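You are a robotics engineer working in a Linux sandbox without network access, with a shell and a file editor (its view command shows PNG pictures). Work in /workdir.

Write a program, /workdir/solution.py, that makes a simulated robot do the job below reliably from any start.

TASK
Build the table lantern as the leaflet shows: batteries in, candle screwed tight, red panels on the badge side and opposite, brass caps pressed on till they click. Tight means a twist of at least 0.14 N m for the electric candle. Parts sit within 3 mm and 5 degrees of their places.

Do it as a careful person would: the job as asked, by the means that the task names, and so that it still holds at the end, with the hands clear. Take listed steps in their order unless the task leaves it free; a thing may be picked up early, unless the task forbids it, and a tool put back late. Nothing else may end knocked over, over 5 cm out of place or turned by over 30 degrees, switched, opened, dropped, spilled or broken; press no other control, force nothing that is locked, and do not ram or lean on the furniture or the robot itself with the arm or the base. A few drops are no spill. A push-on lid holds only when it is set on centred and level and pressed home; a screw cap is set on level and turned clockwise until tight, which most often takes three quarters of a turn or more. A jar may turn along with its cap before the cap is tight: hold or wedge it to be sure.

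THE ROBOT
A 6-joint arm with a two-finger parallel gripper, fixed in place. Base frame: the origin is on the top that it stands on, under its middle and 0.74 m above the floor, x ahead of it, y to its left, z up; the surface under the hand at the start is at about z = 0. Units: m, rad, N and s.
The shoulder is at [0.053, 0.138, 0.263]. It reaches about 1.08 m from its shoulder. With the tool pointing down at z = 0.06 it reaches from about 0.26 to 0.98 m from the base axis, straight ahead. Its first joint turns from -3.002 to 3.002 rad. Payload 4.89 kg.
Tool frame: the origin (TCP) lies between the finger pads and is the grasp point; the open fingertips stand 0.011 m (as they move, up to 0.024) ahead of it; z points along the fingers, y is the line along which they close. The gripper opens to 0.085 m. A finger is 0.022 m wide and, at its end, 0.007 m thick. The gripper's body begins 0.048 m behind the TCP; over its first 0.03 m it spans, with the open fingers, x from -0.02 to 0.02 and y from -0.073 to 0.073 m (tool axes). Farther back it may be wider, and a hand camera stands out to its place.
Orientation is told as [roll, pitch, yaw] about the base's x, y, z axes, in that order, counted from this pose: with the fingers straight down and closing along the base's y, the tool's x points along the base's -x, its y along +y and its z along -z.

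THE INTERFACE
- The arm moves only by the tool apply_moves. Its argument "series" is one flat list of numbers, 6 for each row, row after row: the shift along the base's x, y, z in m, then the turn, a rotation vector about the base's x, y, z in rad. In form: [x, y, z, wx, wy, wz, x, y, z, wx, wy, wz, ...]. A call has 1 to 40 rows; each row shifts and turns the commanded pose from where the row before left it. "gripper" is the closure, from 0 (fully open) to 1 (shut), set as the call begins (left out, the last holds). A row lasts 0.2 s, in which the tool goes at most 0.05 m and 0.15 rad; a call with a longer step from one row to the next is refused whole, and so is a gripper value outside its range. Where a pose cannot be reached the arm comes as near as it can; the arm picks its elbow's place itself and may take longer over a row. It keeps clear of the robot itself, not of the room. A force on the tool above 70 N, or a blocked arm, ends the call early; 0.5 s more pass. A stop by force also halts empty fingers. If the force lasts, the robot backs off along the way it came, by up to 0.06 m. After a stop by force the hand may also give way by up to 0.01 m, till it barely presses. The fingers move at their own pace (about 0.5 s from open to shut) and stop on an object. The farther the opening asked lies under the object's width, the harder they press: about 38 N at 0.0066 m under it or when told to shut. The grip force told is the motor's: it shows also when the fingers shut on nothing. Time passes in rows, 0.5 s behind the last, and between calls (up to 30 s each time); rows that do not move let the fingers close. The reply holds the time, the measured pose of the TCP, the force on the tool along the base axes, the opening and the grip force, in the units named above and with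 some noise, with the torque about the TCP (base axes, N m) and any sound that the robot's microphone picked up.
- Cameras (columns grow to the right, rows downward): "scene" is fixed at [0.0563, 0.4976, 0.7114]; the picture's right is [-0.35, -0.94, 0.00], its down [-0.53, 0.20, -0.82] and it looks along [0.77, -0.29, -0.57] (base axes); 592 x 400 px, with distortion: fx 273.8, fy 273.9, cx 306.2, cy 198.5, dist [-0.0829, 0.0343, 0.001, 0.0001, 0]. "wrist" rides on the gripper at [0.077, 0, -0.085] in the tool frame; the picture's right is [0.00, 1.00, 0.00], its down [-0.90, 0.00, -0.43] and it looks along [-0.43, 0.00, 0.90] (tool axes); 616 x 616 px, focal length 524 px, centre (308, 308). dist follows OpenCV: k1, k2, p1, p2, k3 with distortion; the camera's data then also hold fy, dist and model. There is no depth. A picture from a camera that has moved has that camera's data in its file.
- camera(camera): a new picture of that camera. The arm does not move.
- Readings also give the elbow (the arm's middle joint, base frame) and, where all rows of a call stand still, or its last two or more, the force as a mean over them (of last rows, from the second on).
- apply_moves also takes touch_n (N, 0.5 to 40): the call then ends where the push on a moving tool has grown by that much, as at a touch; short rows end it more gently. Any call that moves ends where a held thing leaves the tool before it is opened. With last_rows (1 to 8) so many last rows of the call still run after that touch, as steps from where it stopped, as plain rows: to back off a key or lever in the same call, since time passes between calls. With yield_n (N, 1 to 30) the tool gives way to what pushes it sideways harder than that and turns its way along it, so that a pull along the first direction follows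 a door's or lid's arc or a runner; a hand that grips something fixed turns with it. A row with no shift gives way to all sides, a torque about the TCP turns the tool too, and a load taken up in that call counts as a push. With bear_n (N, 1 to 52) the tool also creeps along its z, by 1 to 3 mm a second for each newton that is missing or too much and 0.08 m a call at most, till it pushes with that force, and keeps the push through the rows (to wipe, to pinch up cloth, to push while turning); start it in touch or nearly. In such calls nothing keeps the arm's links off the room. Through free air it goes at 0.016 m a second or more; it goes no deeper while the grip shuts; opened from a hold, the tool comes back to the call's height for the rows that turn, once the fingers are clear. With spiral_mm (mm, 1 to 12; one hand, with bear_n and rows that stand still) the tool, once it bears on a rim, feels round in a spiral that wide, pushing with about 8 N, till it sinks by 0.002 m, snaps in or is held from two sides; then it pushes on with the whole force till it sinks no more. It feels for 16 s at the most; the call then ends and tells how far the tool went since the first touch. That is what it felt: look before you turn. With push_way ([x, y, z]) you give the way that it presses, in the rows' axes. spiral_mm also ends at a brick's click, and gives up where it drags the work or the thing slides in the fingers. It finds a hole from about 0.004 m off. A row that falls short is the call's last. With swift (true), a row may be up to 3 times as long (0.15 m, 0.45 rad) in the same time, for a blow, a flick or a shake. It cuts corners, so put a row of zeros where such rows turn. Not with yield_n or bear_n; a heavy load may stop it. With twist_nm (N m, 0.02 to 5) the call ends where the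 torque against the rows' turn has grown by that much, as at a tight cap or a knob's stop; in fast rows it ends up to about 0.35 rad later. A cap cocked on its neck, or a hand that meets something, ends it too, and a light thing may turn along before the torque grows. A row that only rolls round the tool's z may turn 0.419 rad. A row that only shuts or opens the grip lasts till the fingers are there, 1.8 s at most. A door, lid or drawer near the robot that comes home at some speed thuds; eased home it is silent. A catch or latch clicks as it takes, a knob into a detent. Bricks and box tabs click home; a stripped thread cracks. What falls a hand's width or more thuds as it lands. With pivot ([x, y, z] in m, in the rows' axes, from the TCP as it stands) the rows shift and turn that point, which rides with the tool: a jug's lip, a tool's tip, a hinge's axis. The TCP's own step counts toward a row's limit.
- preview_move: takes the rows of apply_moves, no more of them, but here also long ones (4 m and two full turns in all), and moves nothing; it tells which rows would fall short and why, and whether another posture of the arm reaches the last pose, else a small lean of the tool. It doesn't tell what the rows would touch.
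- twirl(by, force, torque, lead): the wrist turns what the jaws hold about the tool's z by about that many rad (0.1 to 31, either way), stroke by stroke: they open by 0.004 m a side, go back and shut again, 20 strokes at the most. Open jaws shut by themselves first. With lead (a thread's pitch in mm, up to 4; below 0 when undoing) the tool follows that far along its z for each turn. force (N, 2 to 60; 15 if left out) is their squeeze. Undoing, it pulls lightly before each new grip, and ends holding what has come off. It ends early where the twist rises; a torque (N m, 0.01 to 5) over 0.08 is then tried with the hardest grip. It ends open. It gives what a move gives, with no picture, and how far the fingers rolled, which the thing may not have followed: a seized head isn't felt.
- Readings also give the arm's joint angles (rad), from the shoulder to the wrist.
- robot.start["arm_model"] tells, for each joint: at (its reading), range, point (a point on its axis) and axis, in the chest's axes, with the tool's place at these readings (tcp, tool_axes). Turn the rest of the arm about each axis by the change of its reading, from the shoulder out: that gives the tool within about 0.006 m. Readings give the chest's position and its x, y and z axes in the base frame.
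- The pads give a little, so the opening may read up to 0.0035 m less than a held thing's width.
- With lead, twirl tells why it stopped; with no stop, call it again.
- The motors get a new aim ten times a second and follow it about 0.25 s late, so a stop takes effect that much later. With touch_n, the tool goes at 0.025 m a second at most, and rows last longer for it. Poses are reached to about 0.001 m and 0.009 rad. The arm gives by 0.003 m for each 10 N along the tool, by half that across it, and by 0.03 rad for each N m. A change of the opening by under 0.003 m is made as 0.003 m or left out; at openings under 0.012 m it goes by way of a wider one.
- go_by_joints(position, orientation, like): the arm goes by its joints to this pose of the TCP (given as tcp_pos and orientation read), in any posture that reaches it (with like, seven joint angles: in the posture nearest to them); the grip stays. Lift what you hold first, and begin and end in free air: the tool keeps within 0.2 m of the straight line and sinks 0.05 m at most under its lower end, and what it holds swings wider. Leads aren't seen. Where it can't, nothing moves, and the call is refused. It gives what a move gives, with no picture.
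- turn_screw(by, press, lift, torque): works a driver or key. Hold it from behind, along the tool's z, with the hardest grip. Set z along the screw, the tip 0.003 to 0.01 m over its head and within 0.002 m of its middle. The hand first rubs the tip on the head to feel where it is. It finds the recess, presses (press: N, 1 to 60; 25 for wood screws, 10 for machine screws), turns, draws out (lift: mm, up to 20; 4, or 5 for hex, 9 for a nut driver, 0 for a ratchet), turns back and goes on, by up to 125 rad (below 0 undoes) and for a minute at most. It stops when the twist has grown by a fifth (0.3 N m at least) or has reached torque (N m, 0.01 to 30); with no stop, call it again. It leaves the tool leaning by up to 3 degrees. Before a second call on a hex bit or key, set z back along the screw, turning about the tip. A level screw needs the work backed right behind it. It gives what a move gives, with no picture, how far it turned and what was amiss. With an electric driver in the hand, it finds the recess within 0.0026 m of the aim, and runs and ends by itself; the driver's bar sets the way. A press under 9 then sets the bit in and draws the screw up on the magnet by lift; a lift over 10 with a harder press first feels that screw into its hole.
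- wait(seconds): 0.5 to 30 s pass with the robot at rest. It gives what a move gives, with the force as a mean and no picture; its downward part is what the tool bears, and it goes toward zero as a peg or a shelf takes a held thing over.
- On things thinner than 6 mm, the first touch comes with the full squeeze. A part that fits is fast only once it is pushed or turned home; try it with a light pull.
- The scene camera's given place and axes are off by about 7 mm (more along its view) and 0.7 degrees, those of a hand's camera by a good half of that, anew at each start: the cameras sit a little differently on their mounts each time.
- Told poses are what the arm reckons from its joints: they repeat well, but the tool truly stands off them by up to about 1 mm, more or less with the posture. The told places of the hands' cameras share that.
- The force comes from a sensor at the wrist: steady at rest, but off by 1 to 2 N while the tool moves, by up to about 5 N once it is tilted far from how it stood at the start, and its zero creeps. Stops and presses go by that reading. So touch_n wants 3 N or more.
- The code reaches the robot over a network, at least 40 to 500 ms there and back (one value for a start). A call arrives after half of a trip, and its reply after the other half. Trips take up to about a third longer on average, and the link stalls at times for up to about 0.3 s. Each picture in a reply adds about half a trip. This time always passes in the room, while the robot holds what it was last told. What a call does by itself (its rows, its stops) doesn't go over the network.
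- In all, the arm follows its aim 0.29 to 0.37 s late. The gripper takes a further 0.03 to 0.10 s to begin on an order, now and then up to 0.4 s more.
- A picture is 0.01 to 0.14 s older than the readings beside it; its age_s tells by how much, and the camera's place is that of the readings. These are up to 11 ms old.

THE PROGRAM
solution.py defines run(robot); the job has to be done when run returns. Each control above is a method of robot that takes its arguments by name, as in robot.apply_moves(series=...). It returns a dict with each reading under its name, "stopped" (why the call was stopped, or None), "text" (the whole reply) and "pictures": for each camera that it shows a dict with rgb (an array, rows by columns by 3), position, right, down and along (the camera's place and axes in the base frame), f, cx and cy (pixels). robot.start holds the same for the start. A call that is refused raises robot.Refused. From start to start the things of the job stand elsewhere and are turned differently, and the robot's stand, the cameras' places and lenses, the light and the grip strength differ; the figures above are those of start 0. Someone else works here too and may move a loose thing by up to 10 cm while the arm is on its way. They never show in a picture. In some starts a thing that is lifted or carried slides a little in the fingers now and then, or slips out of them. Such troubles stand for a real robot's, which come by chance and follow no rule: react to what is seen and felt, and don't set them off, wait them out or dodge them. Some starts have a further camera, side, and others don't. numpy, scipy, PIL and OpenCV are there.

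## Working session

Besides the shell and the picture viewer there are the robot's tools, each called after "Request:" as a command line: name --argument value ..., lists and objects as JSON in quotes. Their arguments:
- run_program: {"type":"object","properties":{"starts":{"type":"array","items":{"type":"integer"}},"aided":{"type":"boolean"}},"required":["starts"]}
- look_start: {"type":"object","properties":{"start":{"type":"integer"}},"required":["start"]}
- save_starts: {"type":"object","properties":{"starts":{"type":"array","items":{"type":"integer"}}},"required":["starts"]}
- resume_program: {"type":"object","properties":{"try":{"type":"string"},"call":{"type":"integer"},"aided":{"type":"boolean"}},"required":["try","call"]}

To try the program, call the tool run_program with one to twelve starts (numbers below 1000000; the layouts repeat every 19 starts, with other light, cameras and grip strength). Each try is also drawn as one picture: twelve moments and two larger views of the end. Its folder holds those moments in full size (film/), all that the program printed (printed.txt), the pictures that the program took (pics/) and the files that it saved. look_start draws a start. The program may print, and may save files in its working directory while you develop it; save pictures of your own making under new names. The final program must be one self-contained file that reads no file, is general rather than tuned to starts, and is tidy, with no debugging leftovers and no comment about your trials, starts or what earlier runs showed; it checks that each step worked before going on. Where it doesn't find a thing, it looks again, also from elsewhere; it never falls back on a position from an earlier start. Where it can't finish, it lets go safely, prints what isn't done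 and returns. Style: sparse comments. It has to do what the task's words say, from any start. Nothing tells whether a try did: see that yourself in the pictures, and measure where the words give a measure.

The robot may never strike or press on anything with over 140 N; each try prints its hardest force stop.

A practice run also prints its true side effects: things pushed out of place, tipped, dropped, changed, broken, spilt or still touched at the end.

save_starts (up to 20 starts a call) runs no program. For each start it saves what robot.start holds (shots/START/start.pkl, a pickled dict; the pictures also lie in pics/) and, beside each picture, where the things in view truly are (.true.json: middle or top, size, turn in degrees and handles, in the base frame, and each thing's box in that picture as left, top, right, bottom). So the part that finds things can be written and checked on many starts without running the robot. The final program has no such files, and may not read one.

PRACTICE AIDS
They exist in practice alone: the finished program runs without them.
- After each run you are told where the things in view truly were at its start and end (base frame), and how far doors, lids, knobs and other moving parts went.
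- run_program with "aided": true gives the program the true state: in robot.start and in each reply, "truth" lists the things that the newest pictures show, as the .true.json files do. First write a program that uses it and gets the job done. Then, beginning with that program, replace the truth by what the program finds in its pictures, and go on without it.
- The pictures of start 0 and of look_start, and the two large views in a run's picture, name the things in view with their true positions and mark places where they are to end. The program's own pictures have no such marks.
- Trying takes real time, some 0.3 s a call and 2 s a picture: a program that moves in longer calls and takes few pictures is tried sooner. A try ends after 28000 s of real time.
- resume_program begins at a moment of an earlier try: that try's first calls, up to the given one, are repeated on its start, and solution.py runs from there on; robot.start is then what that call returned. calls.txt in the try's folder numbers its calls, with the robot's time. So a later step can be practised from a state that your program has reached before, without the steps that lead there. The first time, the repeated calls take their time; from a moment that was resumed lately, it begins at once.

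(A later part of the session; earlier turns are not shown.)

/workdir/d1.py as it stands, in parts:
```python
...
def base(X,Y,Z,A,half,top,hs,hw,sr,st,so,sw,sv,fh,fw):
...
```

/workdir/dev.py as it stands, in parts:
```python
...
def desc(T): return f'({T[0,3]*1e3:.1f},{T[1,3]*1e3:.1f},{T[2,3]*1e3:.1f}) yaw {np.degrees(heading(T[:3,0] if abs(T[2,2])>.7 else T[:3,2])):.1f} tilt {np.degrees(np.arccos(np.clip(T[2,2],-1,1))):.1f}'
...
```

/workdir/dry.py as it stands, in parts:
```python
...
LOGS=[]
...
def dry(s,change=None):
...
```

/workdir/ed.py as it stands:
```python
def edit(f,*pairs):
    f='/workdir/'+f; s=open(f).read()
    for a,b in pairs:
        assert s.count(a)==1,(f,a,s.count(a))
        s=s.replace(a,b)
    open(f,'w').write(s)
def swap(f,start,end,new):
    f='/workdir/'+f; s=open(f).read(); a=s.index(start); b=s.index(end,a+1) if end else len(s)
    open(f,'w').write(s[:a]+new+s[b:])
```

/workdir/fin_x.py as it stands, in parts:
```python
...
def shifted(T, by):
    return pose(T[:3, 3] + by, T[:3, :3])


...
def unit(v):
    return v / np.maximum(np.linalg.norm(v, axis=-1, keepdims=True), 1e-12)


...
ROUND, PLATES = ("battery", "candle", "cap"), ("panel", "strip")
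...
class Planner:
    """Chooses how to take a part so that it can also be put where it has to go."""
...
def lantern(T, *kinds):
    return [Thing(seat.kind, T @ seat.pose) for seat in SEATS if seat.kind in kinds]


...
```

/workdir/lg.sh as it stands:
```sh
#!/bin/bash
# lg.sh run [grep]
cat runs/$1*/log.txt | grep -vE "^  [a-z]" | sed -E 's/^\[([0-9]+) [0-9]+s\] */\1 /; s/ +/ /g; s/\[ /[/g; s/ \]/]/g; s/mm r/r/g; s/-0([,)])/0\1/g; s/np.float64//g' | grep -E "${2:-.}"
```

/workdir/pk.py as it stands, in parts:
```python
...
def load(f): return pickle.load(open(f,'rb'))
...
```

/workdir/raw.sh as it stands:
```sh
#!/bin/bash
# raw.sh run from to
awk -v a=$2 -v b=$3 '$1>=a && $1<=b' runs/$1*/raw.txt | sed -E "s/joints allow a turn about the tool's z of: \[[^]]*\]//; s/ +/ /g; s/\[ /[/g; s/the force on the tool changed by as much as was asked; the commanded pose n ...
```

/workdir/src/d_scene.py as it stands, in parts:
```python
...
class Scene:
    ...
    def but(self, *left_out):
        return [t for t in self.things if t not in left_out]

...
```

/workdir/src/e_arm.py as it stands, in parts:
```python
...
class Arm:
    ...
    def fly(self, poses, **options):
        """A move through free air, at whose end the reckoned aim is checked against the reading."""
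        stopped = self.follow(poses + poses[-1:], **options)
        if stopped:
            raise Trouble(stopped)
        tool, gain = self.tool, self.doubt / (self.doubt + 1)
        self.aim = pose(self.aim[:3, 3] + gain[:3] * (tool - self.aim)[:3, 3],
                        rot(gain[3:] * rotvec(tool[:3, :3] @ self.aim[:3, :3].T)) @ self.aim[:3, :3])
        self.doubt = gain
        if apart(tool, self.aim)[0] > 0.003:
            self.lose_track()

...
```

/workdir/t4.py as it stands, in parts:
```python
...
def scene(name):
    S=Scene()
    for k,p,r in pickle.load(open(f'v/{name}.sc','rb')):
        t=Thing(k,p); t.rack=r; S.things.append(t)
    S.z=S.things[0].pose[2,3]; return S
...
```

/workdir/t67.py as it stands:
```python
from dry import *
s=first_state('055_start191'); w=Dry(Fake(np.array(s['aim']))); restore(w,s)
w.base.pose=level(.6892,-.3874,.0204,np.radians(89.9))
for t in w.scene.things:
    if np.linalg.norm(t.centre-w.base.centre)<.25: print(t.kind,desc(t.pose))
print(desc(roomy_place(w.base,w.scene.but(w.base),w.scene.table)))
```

```bash
cd /workdir && ./lg.sh 052_start175 | awk '$1>=338 && $1<=374' | grep -v 'true\|lantern' | cut -c1-110; ./raw.sh 052_start175 360 374 | cut -c1-260; echo; for f in runs/04[3-9]*/log.txt runs/05*/log.txt; do grep -H ' lower d' $f | sed -E 's/.*runs.([0-9_a-z]*).log.txt:.([0-9]*) .*lower d\(([-0-9.]*),([-0-9.]*),.*/\1 \2 \3 \4/'; done | awk '{d=sqrt($3*$3+$4*$4); h[int(d*2)]++} END{for(k=0;k<12;k++) print k/2,h[k]}' | tr '\n' ';'
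```

```text
341 gripped 0.0032 d(0.0,-1.3,-0.7)r(-1,-2,3) [-0.1 -0.5 -0.1] 28.1
342 slid (555.1,-179.7,19.7) yaw 97.8 tilt 0.0 [-1.9 -0.4 -0.6]
348 seen d(-3.6,0.3,0.0)r(0,0,-4) 0.845 200
348 TAKE strip (795.7,-660.0,23.7) yaw -180.0 tilt 1.8 1.28 [-1.02 1.3 0.65 2.27 1.05 2.22]
351 confirm d(-0.3,0.1,-0.1)r(0,-1,1) 0.864 90
353 gripped 0.0047 d(-0.7,1.3,-1.2)r(1,2,2) [0.5 1. 0.5] 29.5
354 PUT 11 [-0.69 0.64 1.57 2.64 1.13 2.38]
357 hold d(0.1,-0.2,0.0)r(-1,2,1) 0.868 66
358 lower d(0.9,0.8,23.8)r(0,6,4) [0.5 0.8 0.9]
359 lower d(1.4,0.9,0.4)r(0,4,4) [0.7 0.9 1.6]
361 TAKE strip (795.8,-605.8,23.6) yaw -180.0 tilt 0.6 0.41 [-0.92 1.25 0.66 2.16 1.25 2.27]
364 confirm d(0.2,-0.0,-0.1)r(0,0,1) 0.893 90
366 gripped 0.005 d(-1.1,1.3,0.6)r(5,-2,1) [1. 3.5 0.9] 30.1
367 PUT 12 [-0.72 1.01 0.62 1.32 1.32 0.65]
370 hold d(0.2,-0.1,-0.0)r(0,6,1) 0.761 45
371 lower d(1.2,-2.2,22.6)r(-2,-2,4) [-1.1 -0.6 -0.2]
372 lower d(1.1,-2.2,-0.3)r(0,5,3) [-0.6 -1.2 0.8]
374 SLIDE leaflet (555.2,-183.3,19.7) yaw 97.6 tilt 0.0 (475.8,-199.7,19.7) yaw 103.4 tilt 0.0
360 2 [0. 0. 0. ] {'gripper': 0.8505882352941176} t 939.6 [787.6 -298.1 210.5] [0.0,0.604,-2.979] F [0.2,0.9,0.4] M [-0.1,0.09,-0.07] w 0.013 0.1| mean force: [0.66,0.78,0.68] 
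361 4 [-29.41 -5.86 41.07 0.6 -3.9 3.83] {} t 941.3 [758. -304.8 251.2] [0.0,0.605,-2.979] F [0.7,0.5,-0.4] M [-0.04,0.06,-0.05] w 0.013 0.2| 
362 2 [0. 0. 0. ] {'gripper': 0.7529411764705882} t 942.9 [758.1 -304.7 251.2] [0.0,0.604,-2.979] F [0.7,0.5,-0.2] M [-0.05,0.08,-0.07] w 0.0209 0.1| mean force: [0.68,0.83,-0.33] 
363 18 [4.67 -304.07 -122.81 -31.56 202.25 -165.96] {} t 947.5 [763.4 -608.2 128.8] [-0.012,0.4,3.14] F [0.4,1.3,0.7] M [-0.17,0.11,-0.08] w 0.0209 0.1| 
365 16 [25.12 0.64 -60.13 0.03 -0.11 1.42] {'touch_n': 6} t 952.1 [788.2 -608.6 67.7] [-0.012,0.398,3.14] F [0.5,0.9,0.9] M [-0.12,0.13,-0.06] w 0.0209 0.1| 
366 2 [0. 0. 0. ] {'gripper': 1.0} t 953.8 [788.5 -607.5 67.5] [-0.016,0.398,3.138] F [1.0,3.5,0.9] M [-0.04,0.15,-0.08] w 0.005 30.1| mean force: [0.62,2.94,0.66] 
367 6 [0. -0.29 30. ] {} t 955.9 [787.7 -608.4 97.9] [-0.012,0.398,3.14] F [0.7,0.4,-0.1] M [-0.04,0.09,-0.07] w 0.0047 29.6| 
368 22 [-19.36 240.87 198.21 73.74 92.1 1724.56] {} t 961.4 [768.6 -367.1 295.6] [-0.005,0.4,-1.416] F [-0.9,-0.4,0.5] M [0.03,-0.12,-0.06] w 0.0047 29.4| 
369 4 [0.03 0.03 -18.64 -0.03 -0.11 0.03] {'touch_n': 6} t 963.1 [768.5 -367. 277.2] [-0.005,0.4,-1.416] F [-0.9,-0.8,0.0] M [0.1,-0.13,-0.06] w 0.0047 29.5| 
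371 23 [0. -1.02 -44. -5.44 -0.85 4.64] {'touch_n': 6} t 969.2 [768.1 -368.1 233.3] [-0.002,0.391,-1.405] F [-1.1,-0.6,-0.2] M [0.1,-0.16,-0.08] w 0.0047 29.5| 
372 11 [0. 0. -31. ] {'touch_n': 6} t 972.0 [768. -368.3 210.3] [0.0,0.398,-1.405] F [-0.6,-1.2,0.8] M [0.15,-0.09,-0.05] w 0.0047 29.7 stopped in row 10: TOUCH 
373 2 [0. 0. 0. ] {'gripper': 0.8470588235294118} t 973.5 [768. -368.2 210.3] [0.0,0.398,-1.405] F [-0.6,-1.2,0.1] M [0.16,-0.09,-0.06] w 0.013 0.0| mean force: [-0.99,-0.76,0.11] 
374 4 [1.24 -20.66 46.11 5.41 0.86 3.23] {} t 975.2 [769.6 -388.8 256.3] [0.0,0.398,-1.405] F [-0.9,-0.6,-0.4] M [0.11,-0.12,-0.09] w 0.013 0.1| 

0 554;0.5 798;1 339;1.5 98;2 32;2.5 13;3 3;3.5 ;4 ;4.5 ;5 ;5.5 ;
```

```bash
cd /workdir && cat > t68.py <<'E'
import pickle,glob,numpy as np
np.set_printoptions(precision=1,suppress=True)
for d in sorted(glob.glob('runs/05[2-5]_*')):
    fs=sorted(glob.glob(d+'/v*.pkl')); E=[]
    for f in fs:
        v=pickle.load(open(f,'rb')); E.append((v['tool']-np.array(v['state']['aim']))[:3,3]*1e3)
    E=np.array(E); M=np.array([E[i:i+5].mean(0) for i in range(len(E)-4)]); k=np.linalg.norm(M,axis=1).argmax()
    print(d[5:],'sd',E.std(0),'worst mean5',M[k],fs[k][-7:-4])
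    if '175' in d: print(*[f'{f[-7:-4]}{e}' for f,e in zip(fs,E) if 300<int(f[-7:-4])<410])
E
python3 t68.py;  grep -v ' ok$' o67.txt; wc -l o67.txt
```

```text
052_start171 sd [0.5 0.5 0.3] worst mean5 [ 0.7  1.3 -0. ] 098
052_start172 sd [0.5 0.6 0.3] worst mean5 [-1.2  0.8 -0.1] 434
052_start173 sd [0.5 0.4 0.5] worst mean5 [ 1.2 -0.3  0.3] 449
052_start174 sd [0.5 0.8 0.3] worst mean5 [0.7 1.4 0.3] 378
052_start175 sd [0.6 0.6 0.3] worst mean5 [-1.3 -1.3 -0.1] 351
305[-0.9  0.4  1. ] 312[-0.7 -0.3 -0.4] 319[-1.   0.3 -0.1] 327[-1.3  0.3 -0. ] 333[-1.8 -0.4  0.1] 346[-0.9 -0.5  0.3] 348[-1.  -0.4 -0.3] 351[-0.9 -1.4  0.1] 357[-0.9 -1.3 -0.2] 364[-0.8 -1.3  0.2] 370[-1.5 -1.4 -0.5] 381[-2.3 -1.3 -0.2] 383[0. 0. 0.] 385[ 0. -0. -0.] 387[0.1 0.3 0.3] 389[0.  0.3 0.1] 391[-0.2 -0.5  0.1] 393[-0.1 -0.1 -0.1] 395[ 0.2  0.2 -0.3] 397[-0.1  0.1 -0.3] 399[ 0.1  0.3 -0.3] 408[ 0.7 -0.9  0.2]
052_start176 sd [0.3 0.6 0.4] worst mean5 [0.  1.6 0.3] 563
053_start177 sd [0.5 0.6 0.5] worst mean5 [0.4 1.9 0.2] 437
053_start178 sd [0.4 0.5 0.3] worst mean5 [-0.4 -1.1  0. ] 104
053_start179 sd [0.6 0.3 0.3] worst mean5 [-1.6  0.1 -0. ] 488
053_start180 sd [0.4 0.4 0.3] worst mean5 [-0.8  0.7  0.1] 102
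053_start181 sd [0.3 0.4 0.4] worst mean5 [ 0.5  0.5 -0.1] 424
053_start182 sd [0.4 0.6 0.3] worst mean5 [-0.9  1.9  0.2] 332
054_start183 sd [0.6 0.5 0.3] worst mean5 [-1.6  1.   0.1] 323
054_start184 sd [0.5 0.5 0.3] worst mean5 [-1.   1.3  0.1] 352
054_start185 sd [0.6 0.6 0.4] worst mean5 [1.3 1.6 0.2] 414
054_start186 sd [0.5 0.4 0.3] worst mean5 [0.8 0.5 0. ] 393
054_start187 sd [0.4 0.4 0.3] worst mean5 [-0.5 -0.9  0.2] 409
054_start188 sd [0.5 0.5 0.3] worst mean5 [-0.7  1.2  0.1] 345
055_start189 sd [0.6 0.6 0.3] worst mean5 [-2.2  0.4 -0.1] 342
055_start190 sd [0.7 0.4 0.3] worst mean5 [-1.7  0.9  0.1] 452
055_start191 sd [0.4 0.9 0.4] worst mean5 [ 0.6  2.6 -0.2] 364
055_start192 sd [0.7 0.6 0.3] worst mean5 [-1.1 -1.3  0.2] 339
055_start202 sd [0.4 0.5 0.3] worst mean5 [-1.   0.6  0.3] 407
055_start203 sd [0.5 0.5 0.3] worst mean5 [-0.4 -0.9  0.4] 378
23 o67.txt
```

```bash
cd /workdir && cat > t69.py <<'E'
import glob,re,numpy as np
num=r'[-+0-9.e]+'
segs=[]
for d in sorted(glob.glob('runs/05[2-5]_*')):
    seg=[]; aim=np.zeros(3); n=0; L=0; c=0
    for l in open(d+'/raw.txt'):
        m=re.match(r'\d+ apply (\d+) \[(.*?)\] (\{.*?\}) t \S+ \[(.*?)\] \[(.*?)\] F \[(.*?)\]',l)
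        if not m: continue
        s=np.array(re.findall(num,m[2]),float); p=np.array(re.findall(num,m[4]),float); F=np.array(re.findall(num,m[6]),float)
        if 'None |' not in l or 'bear_n' in l: segs.append(seg); seg=[]; continue
        aim=aim+s[:3]; n+=int(m[1]); L+=np.linalg.norm(s[:3]); c+=1
        if m[3]=='{}' and np.linalg.norm(s[:3])>40 and np.linalg.norm(F)<3: seg.append((n,p-aim,p,c))
    segs.append(seg)
D=[(b[0]-a[0],*(b[1]-a[1]),np.linalg.norm(b[2]-a[2])) for s in segs for i,a in enumerate(s) for b in s[i+1:]]
D=np.array(D)
for lo,hi in((1,8),(8,16),(16,30),(30,60),(60,120),(120,200),(200,400),(400,2000)):
    k=(D[:,0]>=lo)&(D[:,0]<hi); print(lo,hi,k.sum(),(D[k,1:4]**2).mean(0).round(2),D[k,1:4].mean(0).round(2))
E
python3 t69.py; ./raw.sh 055_start191 318 365 | grep -n 'TOUCH\|bear' | cut -c1-200; python3 - <<'E'
import pickle,glob,numpy as np
np.set_printoptions(precision=1,suppress=True)
for f in sorted(glob.glob('/workdir/runs/055_start191/v*.pkl'))[34:70]:
    v=pickle.load(open(f,'rb')); print(f[-7:-4],(v['tool']-np.array(v['state']['aim']))[:3,3]*1e3,end=' ')
E
```

```text
1 8 642 [0.16 0.15 0.14] [-0.01  0.05 -0.04]
8 16 660 [0.17 0.19 0.15] [-0.    0.02 -0.02]
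16 30 1867 [0.15 0.2  0.15] [ 0.02  0.03 -0.02]
30 60 3293 [0.17 0.22 0.19] [0.01 0.05 0.05]
60 120 4589 [0.22 0.32 0.23] [0.   0.11 0.08]
120 200 3488 [0.3  0.42 0.27] [-0.01  0.21  0.06]
200 400 4271 [0.3  0.72 0.43] [-0.08  0.56  0.22]
400 2000 5709 [0.24 3.33 0.9 ] [-0.19  1.71  0.69]
17:338 11 [0. 0. -31. ] {'touch_n': 6} t 855.6 [621.3 -328.5 211.3] [0.002,0.591,-1.574] F [-0.1,0.7,1.2] M [-0.09,0.0,0.02] w 0.0047 35.2 stopped in row 10: TOUCH 
36:361 12 [-0.02 0.79 -21.59 4.49 -0.68 -0.27] {'touch_n': 10} t 906.3 [679. -316.2 271.3] [0.006,0.005,1.569] F [0.7,0.0,2.0] M [-0.09,0.24,0.03] w 0.014 38.0 stopped in row 12: TOUCH 
37:362 8 [0. 0. -22.59 0. 0. -0. ] {'touch_n': 10} t 907.6 [678.7 -315.7 271.3] [0.005,0.007,1.569] F [0.1,0.0,2.0] M [-0.14,0.11,0.02] w 0.014 37.2 stopped in row 3: TOUCH 
074 [ 0.5 -0.1  0.1] 078 [-0.1  0.4  0.3] 083 [-0.1  0.7  0.2] 089 [-0.1  0.2  0.1] 095 [-0.3  0.6  0.1] 110 [-0.7  0.2 -0. ] 115 [-0.2  0.5 -0.1] 121 [-0.5  0.3  0.2] 135 [-0.8  0.6  0.9] 140 [-0.9  1.1 -0. ] 146 [-0.8  0.8 -0.6] 152 [-1.1  1.1 -0.1] 171 [-0.2  0.2  0.1] 177 [-0.1 -0.2  0.2] 184 [-0.   0.2 -0.2] 190 [ 0.4 -0.1  0.3] 197 [-0.6  0.4 -0.1] 203 [-0.5 -0.1  0.3] 210 [-0.7 -0.4  0.1] 216 [-0.4 -0.4  0. ] 223 [-1.1 -0.5  0. ] 230 [-0.7 -0.4  0.2] 238 [-0.4 -0.3  0.3] 244 [-0.8  0.1  0.1] 251 [-0.6 -0.1  0.2] 257 [-0.3 -0.2  0.1] 264 [-0.2  0.5  0.1] 271 [-0.6  0.3 -0. ] 278 [-0.1  0.2 -0.3] 285 [-0.3  1.4 -0.5] 293 [-0.5  1.5 -0.4] 299 [-0.2  1.3  0.4] 306 [-0.3  1.5  0.3] 312 [-0.4  1.4  0.8] 325 [ 0.   2.5 -0.2] 327 [-0.4  2.  -0.2] 
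```

```bash
cd /workdir && cat > e.py <<'E'
from ed import edit
edit('src/e_arm.py',("        self.doubt = gain\n","        self.doubt = gain + 0.08\n"))
E
python3 e.py; cat >> t67.py <<'E'
others=w.scene.but(w.base); T=w.base.pose
for part in others:
    if part.kind in PLATES and np.linalg.norm(part.centre-T[:3,3])<.25:
        for sp in (0,.005,.012):
            n=shifted(T,sp*unit((part.centre-T[:3,3])*(1,1,0))); p=Planner(part,lantern(n,'post','panel',part.kind),w.scene.table)
            print(part.kind,desc(part.pose),sp,[round(g.cost,2) for g in p.grips if p.taking_here(g)][:12])
def ch(w): w.base.pose=T
s['chores']=['place_base','place_base','clear_caps']
print(dry(s,ch)[:100])
for a in LOGS[-14:]:
    if a[0][0]!=' ': print(*a)
E
python3 t67.py | tail -32
```

```text
cap (794.6,-235.9,29.4) yaw -39.0 tilt 90.0
cap (535.4,-336.5,29.4) yaw 38.2 tilt 90.0
(689.2,-387.4,20.4) yaw 89.9 tilt 0.0
panel (629.4,-609.6,24.4) yaw -180.0 tilt 2.2 0 [0.0, 0.0, 0.2, 0.2, 0.2, 0.2, 0.25, 0.25, 0.4, 0.4, 0.45, 0.45]
panel (629.4,-609.6,24.4) yaw -180.0 tilt 2.2 0.005 [0.0, 0.0, 0.2, 0.2, 0.2, 0.2, 0.25, 0.25, 0.4, 0.4, 0.45, 0.45]
panel (629.4,-609.6,24.4) yaw -180.0 tilt 2.2 0.012 [0.0, 0.0, 0.2, 0.2, 0.2, 0.2, 0.25, 0.25, 0.4, 0.4, 0.45, 0.45]
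panel (629.4,-554.2,24.5) yaw -180.0 tilt 2.4 0 [0.0, 0.0, 0.2, 0.2, 0.2, 0.2, 0.25, 0.25, 0.4, 0.4, 0.4, 0.4]
panel (629.4,-554.2,24.5) yaw -180.0 tilt 2.4 0.005 [0.0, 0.0, 0.2, 0.2, 0.2, 0.2, 0.25, 0.25, 0.4, 0.4, 0.4, 0.4]
panel (629.4,-554.2,24.5) yaw -180.0 tilt 2.4 0.012 [0.0, 0.0, 0.2, 0.2, 0.2, 0.2, 0.25, 0.25, 0.4, 0.4, 0.4, 0.4]
panel (629.4,-499.0,24.9) yaw 179.9 tilt 3.0 0 [0.85, 0.85, 1.05, 1.05, 1.1, 1.1, 1.1, 1.1, 1.3, 1.3, 1.3, 1.3]
panel (629.4,-499.0,24.9) yaw 179.9 tilt 3.0 0.005 [0.85, 0.85, 1.05, 1.05, 1.1, 1.1, 1.1, 1.1, 1.3, 1.3, 1.3, 1.3]
panel (629.4,-499.0,24.9) yaw 179.9 tilt 3.0 0.012 [1.05, 1.05, 1.1, 1.1, 1.3, 1.3, 1.3, 1.3, 1.55, 1.55]
strip (794.1,-609.5,25.2) yaw 180.0 tilt 1.7 0 [0.2, 0.2, 0.4, 0.4, 0.45, 0.45, 0.6, 0.6, 0.65, 0.65, 0.65, 0.65]
strip (794.1,-609.5,25.2) yaw 180.0 tilt 1.7 0.005 [0.2, 0.2, 0.4, 0.4, 0.45, 0.45, 0.6, 0.6, 0.65, 0.65, 0.65, 0.65]
strip (794.1,-609.5,25.2) yaw 180.0 tilt 1.7 0.012 [0.2, 0.2, 0.4, 0.4, 0.45, 0.45, 0.6, 0.6, 0.65, 0.65, 0.65, 0.65]
strip (794.2,-553.4,25.1) yaw 180.0 tilt 0.0 0 [0.2, 0.2, 0.45, 0.45, 0.45, 0.45, 0.65, 0.65, 0.65, 0.65, 0.7, 0.7]
strip (794.2,-553.4,25.1) yaw 180.0 tilt 0.0 0.005 [0.2, 0.2, 0.45, 0.45, 0.45, 0.45, 0.65, 0.65, 0.65, 0.65, 0.7, 0.7]
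strip (794.2,-553.4,25.1) yaw 180.0 tilt 0.0 0.012 [0.2, 0.2, 0.45, 0.45, 0.45, 0.45, 0.65, 0.65, 0.65, 0.65, 0.7, 0.7]
strip (794.1,-498.0,25.0) yaw 179.9 tilt 0.8 0 [0.0, 0.0, 0.25, 0.25, 0.45, 0.45, 0.65, 0.65, 0.7, 0.7, 0.9, 0.9]
strip (794.1,-498.0,25.0) yaw 179.9 tilt 0.8 0.005 [0.0, 0.0, 0.25, 0.25, 0.45, 0.45, 0.65, 0.65, 0.7, 0.7, 0.9, 0.9]
strip (794.1,-498.0,25.0) yaw 179.9 tilt 0.8 0.012 [0.0, 0.0, 0.25, 0.25, 0.45, 0.45, 0.7, 0.7]
11s down 2 slide [] q [-1.1  0.1] {'setback: no panel can be reached': 1, '  File "/workdir/src/c_vi
PUT 5 [-0.7275  0.5148  1.5951  2.11    1.5708  2.4158]
TAKE panel (629.1,-664.0,24.4) yaw 179.9 tilt 2.5 0.04398834289271539 [-1.0253  1.1539  0.5706  1.6871  1.5477  2.1181]
PUT 7 [-0.6841  0.8313  1.1234  1.9547  1.5708 -2.2532]
TAKE panel (629.4,-609.6,24.4) yaw -180.0 tilt 2.2 0.0382895521645519 [-0.9898  1.0052  0.8668  1.8402  1.5494  2.1506]
PUT 10 [-0.7908  0.7879  1.2037  1.9916  1.5708 -0.7891]
TAKE panel (629.4,-554.2,24.5) yaw -180.0 tilt 2.4 0.04149502823458934 [-0.9521  0.8985  1.073   1.9378  1.5466  2.1884]
PUT 9 [-0.7912  0.6134  1.5164  2.1298  1.5708  0.7813]
SETBACK no panel can be reached
TAKE panel (629.4,-499.0,24.9) yaw 179.9 tilt 3.0 1.2414611100540613 [-0.9233  0.692   1.4376  2.171   1.6014  2.2192]
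DOWN (629.3,-664.1,24.4) yaw 180.0 tilt 0.0
```

```bash
cd /workdir && ps aux | grep -E "t66|dry" | grep -v grep; wc -l o67.txt; grep -v ' ok$' o67.txt; grep -n "def close_on" -A45 src/*.py; grep -n "def roomy_place" -A50 src/h_seats.py
```

```text
25 o67.txt
src/j_handler.py:13:    def close_on(self, tool, grip):
src/j_handler.py-14-        """Goes in from the standoff and shuts the fingers. Backs out again unless they meet the grip's width."""
src/j_handler.py-15-        arm, opening = self.arm, self.arm.width
src/j_handler.py-16-        arm.through((backed(tool, STANDOFF - 0.01), 0.005), (backed(tool, 0.004), 0.005), (tool, 0.002), touch_n=6)
src/j_handler.py-17-        if apart(arm.tool, tool)[0] < 0.003:
src/j_handler.py-18-            arm.grip(0)
src/j_handler.py-19-            log('  gripped', arm.width, diff(inverse(tool) @ arm.tool), arm.force, arm.reading['grasp_force'])  # DEV
src/j_handler.py-20-            if max(grip.least - 0.005, 0.5 * grip.least) < arm.width < min(grip.width + 0.005, 1.5 * grip.width):
src/j_handler.py-21-                return True
src/j_handler.py-22-            arm.grip(opening)
src/j_handler.py-23-        arm.line(backed(tool, STANDOFF), 0.01)
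src/j_handler.py-24-        return False
src/j_handler.py-25-
src/j_handler.py-26-    def take(self, part, move):
src/j_handler.py-27-        arm, grip = self.arm, move.grip
src/j_handler.py-28-        log('TAKE', part.kind, desc(part.pose), move.cost, joints_for(move.start @ grip.tool))  # DEV
src/j_handler.py-29-        part.pose = move.start
src/j_handler.py-30-        self.tried.append(part.pose @ grip.tool)
src/j_handler.py-31-        self.open_to(move.opening)
src/j_handler.py-32-        self.go(backed(part.pose @ grip.tool, STANDOFF))
src/j_handler.py-33-        self.confirm(part, self.snap())
src/j_handler.py-34-        if self.space(part).gap(part.pose @ grip.tool) < -0.001:
src/j_handler.py-35-            raise Trouble(f"no room for the fingers at the {part.kind}")
src/j_handler.py-36-        by_thin_edges = part.kind == "strip" and grip.least > 0.03
src/j_handler.py-37-        if not self.close_on(shifted(part.pose @ grip.tool, -0.002 * by_thin_edges * EZ), grip):
src/j_handler.py-38-            self.forget(part)
src/j_handler.py-39-            raise Trouble(f"the fingers missed the {part.kind}")
src/j_handler.py-40-        error = inverse(arm.tool) @ part.pose @ grip.tool
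src/j_handler.py-41-        self.held, self.held_width, self.felt_empty = part, min(arm.width, grip.least), []
src/j_handler.py-42-        self.hold = pose(error[:3, 3] * (1, 0, 1), rot(rotvec(error[:3, :3]) * EY)) @ inverse(grip.settled)
src/j_handler.py-43-        if part.kind in PLATES and not part.astray and part.pose[2, 2] < np.cos(0.06):
src/j_handler.py-44-            self.unwedge(part)
src/j_handler.py-45-        arm.shift(0.03 * part.way_up, 0.005)
src/j_handler.py-46-        self.check_grip()
src/j_handler.py-47-
src/j_handler.py-48-    def unwedge(self, plate):
src/j_handler.py-49-        """Rights a held plate that leans so far in its slot that it would jam."""
src/j_handler.py-50-        pivot = plate.pose @ pose(0.007 * EZ)
src/j_handler.py-51-        righting = level(*pivot[:3, 3], heading(pivot[:3, 0])) @ inverse(pivot)
src/j_handler.py-52-        self.arm.line(righting @ self.arm.aim, 0.003)
src/j_handler.py-53-        plate.pose = righting @ plate.pose
src/j_handler.py-54-
src/j_handler.py-55-    @property
src/j_handler.py-56-    def grip_lost(self):
src/j_handler.py-57-        return self.arm.width < 0.5 * self.held_width
src/j_handler.py-58-
39:def roomy_place(base, others, table):
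40-    """The nearest pose of the base at which the arm reaches all round the lantern and no part is shut in."""
41-    def suits(T, spare=0.012):
42-        for part in others:
43-            if part.kind in ("battery", "candle", "panel", "strip") and np.linalg.norm(part.centre - T[:3, 3]) < 0.25:
44-                nearer = shifted(T, spare * unit((part.centre - T[:3, 3]) * (1, 1, 0)))
45-                walls = [Thing("base", nearer)] if part.kind in ROUND else lantern(nearer, "post", "panel", part.kind)
46-                if not Planner(part, walls, table).can_take():
47-                    return False
48-        for panel in lantern(T, "panel"):
49-            planner = Planner(panel, [], table)
50-            easy = [grip for grip in planner.grips if grip.cost < 0.42]
51-            if all(planner.putting([panel.pose], 0.2, grip.tool, grip.width)[0] == np.inf for grip in easy):
52-                return False
53-        return True
54-
55-    if suits(base.pose, 0.005):
56-        return base.pose
57-    mover, marks = Planner(base, others, table), np.arange(-5, 6) * 0.015
58-    places = (T for turns in ([0], both_ways(0.2, 0.4)) for T in mover.slides(itertools.product(marks, marks, turns), suits))
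59-    return next(places, base.pose)
```

```bash
cd /workdir && cat o67.txt; cat t66.py; cat src/e_arm.py
```

```text
100 052_start175 candle (695.2,-227.6,43.7) yaw -172.4 t 42s down 3 slide [L, L, L] q [-1.7 -0.4] ok
101 052_start176 battery (764.0,-273.0,19.4) yaw -0.0 til 22s down 1 slide [L, L] q [-1.7 -0.3] ok
102 053_start177 frame (747.7,-81.4,20.2) yaw 169.7 til 46s down 3 slide [L, L, L] q [-1.7 -0.5] ok
103 053_start178 cap (794.6,-129.4,29.5) yaw -91.3 ti 22s down 2 slide [L, L] q [-1.7 -0.3] ok
104 053_start179 candle (730.3,-202.9,43.5) yaw 39.4 til 31s down 3 slide [L, L] q [-1.7 -0.2] ok
105 053_start180 battery (836.8,72.0,20.0) yaw 0.0 tilt 0 30s down 2 slide [L, L] q [-1.5 -0.1] ok
106 053_start181 cap (566.8,141.4,28.6) yaw -157.5 ti 22s down 2 slide [L, L] q [-1.7 -0.1] ok
107 053_start182 candle (772.5,-306.1,44.5) yaw 24.2 til 17s down 0 slide [L, L] q [-1.8 -0.4] ok
108 054_start183 candle (521.7,-408.3,44.1) yaw 91.5 til 16s down 1 slide ['base'] q [-1.2 -0.1] ok
109 054_start184 cap (475.5,157.2,28.4) yaw -39.6 til 12s down 0 slide [] q [-1.3 -0.4] ok
110 054_start185 cap (681.5,-12.6,29.2) yaw -80.7 til 24s down 2 slide [L, L] q [-1.6 -0.3] ok
111 054_start186 frame (784.2,77.2,19.7) yaw -135.7 til 19s down 0 slide [L, L] q [-1.7 -0.5] ok
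112 054_start187 battery (875.9,-93.1,19.8) yaw -0.0 tilt 17s down 1 slide [L, L] q [-1.7 -0.2] ok
113 054_start188 battery (718.4,-82.5,20.1) yaw 0.0 tilt  31s down 1 slide [L, L, L, L] q [-1.7 -0.8] ok
114 055_start189 candle (748.2,-111.6,43.9) yaw 35.7 til 42s down 3 slide [L, L, L] q [-1.7 -0.6] ok
115 055_start190 cap (618.0,358.3,8.6) yaw 66.7 tilt  30s down 1 slide [L] q [-1.2 -0.6] ok
116 055_start191 battery (833.2,-301.9,20.4) yaw -0.0 til 21s down 2 slide [L, L] q [-1.7 -0.1] ok
117 055_start192 candle (826.7,-271.1,43.7) yaw -88.7 ti 22s down 1 slide ['base', L, L] q [-1.7 -0.3] ok
118 055_start202 frame (711.4,78.4,20.2) yaw 119.0 tilt 17s down 1 slide ['base'] q [-1.2 -0.1] ok
119 055_start203 frame (740.4,114.3,21.0) yaw 91.9 tilt 13s down 0 slide [] q [-1.2 -0.4] ok
120 052_start171 battery (631.1,-34.2,0.0) yaw -0.0 tilt  41s down 1 slide [L] q [-1.2 -0.6] ok
121 052_start172 battery (848.9,106.0,20.6) yaw -0.0 tilt 20s down 1 slide [L, L] q [-1.7 -0.1] ok
122 052_start173 cap (671.3,146.1,28.9) yaw 82.7 tilt 19s down 1 slide [L, L] q [-1.7 -0.3] ok
123 052_start174 candle (638.0,161.6,44.0) yaw 4.2 tilt  21s down 2 slide [L, L] q [-1.7 -0.1] ok
124 052_start175 cap (660.1,-325.6,28.7) yaw -8.5 til 36s down 2 slide [L, L, L] q [-1.7 -0.4] ok
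from dry import *
runs=[os.path.basename(d) for d in sorted(glob.glob('runs/05[2-5]_*'))]
seed=int(sys.argv[1]); kinds=sys.argv[2].split(',')
for it in range(int(sys.argv[3])):
    rng=np.random.default_rng(seed+it); r=runs[(seed+it)%len(runs)]; note=[]
    def change(w):
        k=kinds[rng.integers(len(kinds))]; c=w.scene.all(k); t=c[rng.integers(len(c))]; p=Planner(t,w.scene.but(t),w.scene.table)
        for _ in range(300):
            a=rng.uniform(0,7); T=shifted(t.pose,rng.uniform(.04,.1)*np.array([np.cos(a),np.sin(a),0]))
            pts=carry(T,t.shape.cloud)
            if p.room(T)>.008 and p.clearance(pts).min()>.008 and min(map(w.scene.table.inset,pts))>0.0:
                t.pose=T; note.append(f'{k} {desc(T)[:32]}'); return
    s=first_state(r); s['chores']=['place_base','place_base','clear_caps']
    res=dry(s,change); print(seed+it,r,*note,res.replace("'leaflet'",'L').replace("{'the lantern is built': 1}",'ok')[:260],flush=True)


# ---------------------------------------------------------------- the arm

SHOULDER, MAST = np.array([0.06, 0.0, 0.263]), np.array([-0.082, -0.204])
UPPER_ARM, FOREARM, WRIST, SIDESTEP, HAND = 0.425, 0.392, 0.1, 0.134, 0.242
JOINT_LOW = np.array([-2.4, -1.0, 0.22, -1.0, 0.45, -2.98])
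JOINT_HIGH = np.array([2.0, 1.8, 2.72, 4.6, 2.6, 2.98])
LEEWAY, OPEN = 0.2, 0.085
NO_LOAD = np.zeros((0, 3))


class Trouble(Exception):
    """A step did not go as planned."""


class Blocked(Trouble):
    """The arm cannot get to where it should."""


def joints_for(T, leeway=0.0):
    """The joint angles for a tool pose with the elbow up, or None."""
    z = T[:3, 2]
    hub = T[:3, 3] - HAND * z - SHOULDER
    swing = heading(hub) - np.arcsin(min(SIDESTEP / np.hypot(hub[0], hub[1]), 1))
    ahead, left = np.array([np.cos(swing), np.sin(swing), 0]), np.array([-np.sin(swing), np.cos(swing), 0])
    pitch = np.arctan2(-z @ ahead, -z[2])
    link = np.cos(pitch) * ahead - np.sin(pitch) * EZ
    out, up = (hub - WRIST * link) @ ahead, (hub - WRIST * link)[2]
    cosine = (out ** 2 + up ** 2 - UPPER_ARM ** 2 - FOREARM ** 2) / (2 * UPPER_ARM * FOREARM)
    if abs(cosine) > 1:
        return None
    elbow = np.arccos(cosine)
    lift = np.arctan2(out, up) - np.arctan2(FOREARM * np.sin(elbow), UPPER_ARM + FOREARM * cosine)
    roll = np.arctan2(link @ T[:3, 1], -link @ T[:3, 0])
    q = np.array([swing, lift, elbow, lift + elbow - pitch, np.arccos(np.clip(z @ left, -1, 1)), roll])
    return q if np.all((JOINT_LOW - leeway < q) & (q < JOINT_HIGH + leeway)) else None


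def skeleton(q):
    """The arm's left direction, its elbow, wrist and hub, and the tool pose."""
    ahead, left = np.array([np.cos(q[0]), np.sin(q[0]), 0]), np.array([-np.sin(q[0]), np.cos(q[0]), 0])
    pitch = q[1] + q[2] - q[3]
    elbow = SHOULDER + UPPER_ARM * (np.sin(q[1]) * ahead + np.cos(q[1]) * EZ)
    wrist = elbow + FOREARM * (np.sin(q[1] + q[2]) * ahead + np.cos(q[1] + q[2]) * EZ)
    hub = wrist + SIDESTEP * left + WRIST * (np.cos(pitch) * ahead - np.sin(pitch) * EZ)
    axes = rot(EZ * q[0]) @ rot(EY * pitch) @ rot(EX * (PI / 2 - q[4])) @ DOWN @ rot(EZ * q[5])
    return left, elbow, wrist, hub, pose(hub + HAND * axes[:, 2], axes)


def tool_at(q):
    return skeleton(q)[-1]


def beads(a, b, radius, count):
    return np.c_[a + np.linspace(0, 1, count)[:, None] * (b - a), np.full(count, radius)]


def packed(low, high):
    """Balls that fill a box given in mm."""
    low, high = np.minimum(low, high) * MM, np.maximum(low, high) * MM
    r = min(high - low) / 2
    grid = [np.linspace(a + r, b - r, 1 + int(np.ceil((b - a - 2 * r) / (1.4 * r) - 0.01))) for a, b in zip(low, high)]
    return np.array([(*p, r) for p in itertools.product(*grid)] + [(*p, 0) for p in itertools.product(*zip(low, high))])


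@functools.cache
def hand_balls(width):
    """The hand at an opening given in mm, as balls in the tool's frame."""
    tip, half = fingertip(width * MM) / MM, width / 2
    boxes = [((-20, -65 - width / 10, -85), (20, 65 + width / 10, -58)), ((-20, -40, -70), (20, 40, -48)),
             ((-58, -18, -128), (-35, 18, -92)), ((40, -16, -135), (101, 16, -88))]
    for s in (-1, 1):
        boxes += [((-11, s * half, tip - 38), (11, s * (half + 7), tip)),
                  ((-12, s * (half + 3), tip - 45), (12, s * (half + 13), tip - 12)),
                  ((-17, s * (half + 2), tip - 60), (17, s * (half + 31), tip - 42)),
                  ((-19, s * half, -70), (19, s * (53 + 0.24 * width), tip - 58))]
    return np.concatenate([packed(*box) for box in boxes] + [beads(-0.11 * EZ, -0.15 * EZ, 0.042, 3)])


def body_balls(q, width, load):
    """The arm, the hand and the points that it carries, or None where the robot would meet itself."""
    left, elbow, wrist, hub, T = skeleton(q)
    side, onward, z = wrist + SIDESTEP * left, (wrist - elbow) / FOREARM, T[:3, 2]
    hand = np.concatenate([hand_balls(round(width / MM)), np.c_[load, np.zeros(len(load))]])
    hand = np.c_[carry(T, hand[:, :3]), hand[:, 3]]
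    limbs = np.concatenate([beads(SHOULDER - 0.12 * EZ, SHOULDER, 0.08, 3),
                            beads(SHOULDER + 0.14 * left, elbow + 0.14 * left, 0.07, 13),
                            beads(elbow + 0.15 * left, elbow + 0.01 * left, 0.068, 5),
                            beads(elbow + 0.007 * left, wrist + 0.007 * left, 0.046, 17)])
    if np.min(cdist(hand[:, :3], limbs[:, :3]) - hand[:, 3:] - limbs[:, 3]) < 0.011:
        return None
    if np.min(np.linalg.norm(limbs[:, :2] - MAST, axis=1) - limbs[:, 3]) < 0.062 or cdist([wrist], limbs[:3, :3]).min() < 0.168:
        return None
    knuckles = [(*(SHOULDER + 0.14 * left), 0.076), (*(wrist - 0.05 * onward), 0.054), (*wrist, 0.063),
                (*(wrist + 0.018 * left + 0.008 * onward), 0.063)]
    return np.concatenate([hand, limbs, knuckles, beads(wrist - 0.02 * left, side, 0.047, 5),
                           beads(side + 0.2 * (side - hub), hub, 0.045, 4), beads(hub - 0.02 * z, hub + 0.07 * z, 0.045, 3)])


def shoulder_gap(thing, swing=-1.3):
    """How near the shoulder comes to a thing as the arm swings from the left to this angle."""
    swings = np.linspace(1.0, swing, 60)
    path = SHOULDER + 0.14 * np.c_[-np.sin(swings), np.cos(swings), 0 * swings]
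    return thing.shape.distance(carry(inverse(thing.pose), path)).min() - 0.076


def joint_line(a, b):
    """Tool poses, a row apart, that take the joints straight from a to b."""
    steps = max(1, int(np.ceil(np.abs(b - a).max() / 0.14)))
    while True:
        poses = [tool_at(a + (b - a) * t) for t in np.linspace(0, 1, steps + 1)]
        most = np.max([np.divide(apart(*pair), (0.046, 0.14)) for pair in zip(poses, poses[1:])])
        if most <= 1:
            return poses[1:]
        steps = int(steps * most) + 1


def straight(A, B, stride=0.04):
    return between(A, B, max(1, int(np.ceil(np.max(np.divide(apart(A, B), (stride, min(0.14, 8 * stride))))))))


class Space:
    """Tells where the arm may go among some things, with a given opening and load."""

    def __init__(self, things, floor, width=OPEN, load=NO_LOAD, slack=0.0):
        self.things = [(t.shape, inverse(t.pose), t.centre) for t in things]
        self.floor, self.width, self.load, self.slack = floor, width, load, slack

    def gaps(self, postures):
        """The clearance at each posture, or -1 all through if any cannot be taken."""
        balls = []
        for q in postures:
            balls.append(None if q is None else body_balls(q, self.width, self.load))
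            if balls[-1] is None:
                return np.full(len(postures), -1.0)
        centres, radii = np.array(balls)[..., :3], np.array(balls)[..., 3]
        heights = centres[..., 2] - radii - self.floor
        gaps = np.minimum(np.minimum(5 * heights, heights + 0.005), 0.04)
        for shape, back, middle in self.things:
            close = np.sum((centres - middle) ** 2, axis=-1) < (radii + shape.radius + 0.05) ** 2
            if close.any():
                gaps[close] = np.minimum(gaps[close], shape.distance(carry(back, centres[close])) - radii[close])
        return gaps.min(1) + self.slack

    def gap(self, *poses):
        """The least clearance on straight lines through these tool poses."""
        way = list(poses[:1]) + [T for pair in zip(poses, poses[1:]) for T in straight(*pair, 0.015)]
        postures = [joints_for(T) for T in way]
        least = self.gaps(postures).min()
        return -1.0 if least > -1 and np.abs(np.diff(postures, axis=0)).max(initial=0) > 0.5 else least

    def open_between(self, a, b, room, first=1.0, last=1.0):
        """Whether the joints can go straight with this much room, or less near a tight end."""
        length = np.abs(b - a) @ (0.8, 0.8, 0.55, 0.35, 0.35, 0.1)
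        t = np.linspace(0, 1, int(length / 0.02) + 4)
        first, last = (0.6 * min(gap, 3 * gap - 0.001) for gap in (first, last))
        need = np.minimum(np.minimum(first + 8 * room * length * t, last + 8 * room * length * (1 - t)), room)
        return all(np.all(self.gaps(a + (b - a) * t[k::4, None]) > need[k::4]) for k in (2, 0, 1, 3))

    def route(self, A, B):
        """Postures that lead from one tool pose to the other, straight or up and over, or None."""
        a, b = joints_for(A, LEEWAY), joints_for(B, LEEWAY / 3)
        if a is None or b is None:
            return None
        first, last = self.gaps([a, b])
        for room in (0.025, 0.012, 0.005):
            if self.open_between(a, b, room, first, last):
                return [a, b]
            leaving, coming = [], []
            for height, righted in itertools.product(self.floor + np.arange(0.16, 0.56, 0.065), (False, True)):
                for T, q, gap, found, others in ((A, a, first, leaving, coming), (B, b, last, coming, leaving)):
                    via = raised(T, height, righted)
                    if via is None or any(np.abs(via - v).max() < 0.03 for v in found):
                        continue
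                    if self.open_between(q, via, room, gap):
                        found.append(via)
                        for other in others[:-3:-1]:
                            if self.open_between(via, other, room):
                                return [a, via, other, b] if found is leaving else [a, other, via, b]
        return None

    def way_out(self, T):
        """Postures that wind from a hemmed-in pose up into open air, found by a random tree, or None."""
        chance, ways = np.random.default_rng(0), [(T, [joints_for(T, LEEWAY)])]
        for _ in range(1500 if joints_for(T, LEEWAY) is not None else 0):
            A, way = ways[min(int(chance.exponential(0.2 * len(ways))), len(ways) - 1)]
            gap = self.gaps(way[-1:])[0]
            if A[2, 3] > self.floor + 0.36 and gap > 0.025:
                return way
            B = pose(A[:3, 3] + 0.01 * (EZ - A[:3, 2]) + chance.normal(0, 0.015, 3), rot(chance.normal(0, 0.08, 3)) @ A[:3, :3])
            q = joints_for(B)
            if q is not None and self.open_between(way[-1], q, 0.006, gap):
                direct = len(way) > 1 and self.open_between(way[-2], q, 0.006, self.gaps(way[-2:-1])[0])
                ways.append((B, (way[:-1] if direct else way) + [q]))
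                ways.sort(key=lambda w: -w[0][2, 3])
        return None

    def winding_route(self, A, B):
        out, home = self.way_out(A), self.way_out(B)
        across = out and home and self.route(tool_at(out[-1]), tool_at(home[-1]))
        return across and out[:-1] + across + home[-2::-1]


def raised(T, height, righted):
    """A posture with the tool over this pose, drawn in or out as far as the reach needs."""
    axes = T[:3, :3]
    if righted:
        axes = rot(unit(np.cross(axes[:, 2], -EZ)) * np.arccos(np.clip(-axes[2, 2], -1, 1))) @ axes
    for scale in (1, 0.97, 0.94, 0.9, 0.85, 0.78, 0.7, 1.15, 1.4):
        q = joints_for(pose((*T[:2, 3] * scale, max(height, T[2, 3])), axes))
        if q is not None:
            return q
    return None


class Arm:
    def __init__(self, robot):
        self.robot, self.reading = robot, robot.start
        self.aim, self.doubt = self.tool, np.full(6, 0.3)
        self.clicked = self.leant = False

    @property
    def tool(self):
        return pose(self.reading["tcp_pos"], Rotation.from_euler("xyz", self.reading["orientation"]).as_matrix() @ DOWN)

    @property
    def width(self):
        return float(np.clip(self.reading["width"], 0, OPEN))

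    @property
    def force(self):
        return np.array(self.reading["contact_force"])

    @property
    def twist(self):
        return self.reading["torque"][2]

    def heed_reply(self):
        """Notes what the last reply tells. Returns why the move counts as cut short, if it does."""
        text = self.reading["text"]
        self.clicked |= "snap" in text or "click" in text
        if "leant on" in text and not self.leant:
            self.leant = True
            return "the arm touched something"
        return "a pose is out of reach" if "out of reach" in text else self.reading["stopped"]

    def follow(self, poses, **options):
        """Sends one row for each pose. Returns why the robot stopped, if it did."""
        for first in range(0, len(poses), 40):
            way = [self.aim] + poses[first:first + 40]
            rows = [(*(B[:3, 3] - A[:3, 3]), *rotvec(B[:3, :3] @ A[:3, :3].T)) for A, B in zip(way, way[1:])]
            self.reading = self.robot.apply_moves(series=[float(v) for row in rows for v in row], **options)
            self.aim, stopped, tool = way[-1], self.heed_reply(), self.tool
            if stopped and "row's line" in stopped:
                passed = [T for pair in zip(way, way[1:]) for T in [pair[0]] + straight(*pair, 0.0002)]
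                self.aim = min(passed, key=lambda T: np.hypot(*np.multiply(apart(T, tool), (1, 0.05))))
                self.doubt += 50 * unit(np.multiply(rows[-1], (1, 1, 1, 0.05, 0.05, 0.05))) ** 2
            elif stopped or "bear_n" in options or "yield_n" in options:
                self.lose_track()
            if stopped:
                return stopped
        return None

    def through(self, *stations, **options):
        """Goes straight from station to station, each a pose and the stride to reach it with."""
        poses = [self.aim]
        for T, stride in stations:
            poses += straight(poses[-1], T, stride)
        return self.follow(poses[1:], **options)

    def line(self, T, stride=0.04, **options):
        return self.through((T, stride), **options)

    def shift(self, by, stride=0.04, **options):
        return self.line(shifted(self.aim, by), stride, **options)

    def fly(self, poses, **options):
        """A move through free air, at whose end the reckoned aim is checked against the reading."""
        stopped = self.follow(poses + poses[-1:], **options)
        if stopped:
            raise Trouble(stopped)
        tool, gain = self.tool, self.doubt / (self.doubt + 1)
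        self.aim = pose(self.aim[:3, 3] + gain[:3] * (tool - self.aim)[:3, 3],
                        rot(gain[3:] * rotvec(tool[:3, :3] @ self.aim[:3, :3].T)) @ self.aim[:3, :3])
        self.doubt = gain + 0.08
        if apart(tool, self.aim)[0] > 0.003:
            self.lose_track()

    def lose_track(self):
        self.aim, self.doubt = self.tool, np.full(6, 50.0)

    def grip(self, width):
        self.follow([self.aim] * 2, gripper=float(np.clip(1 - width / OPEN, 0, 1)))
```

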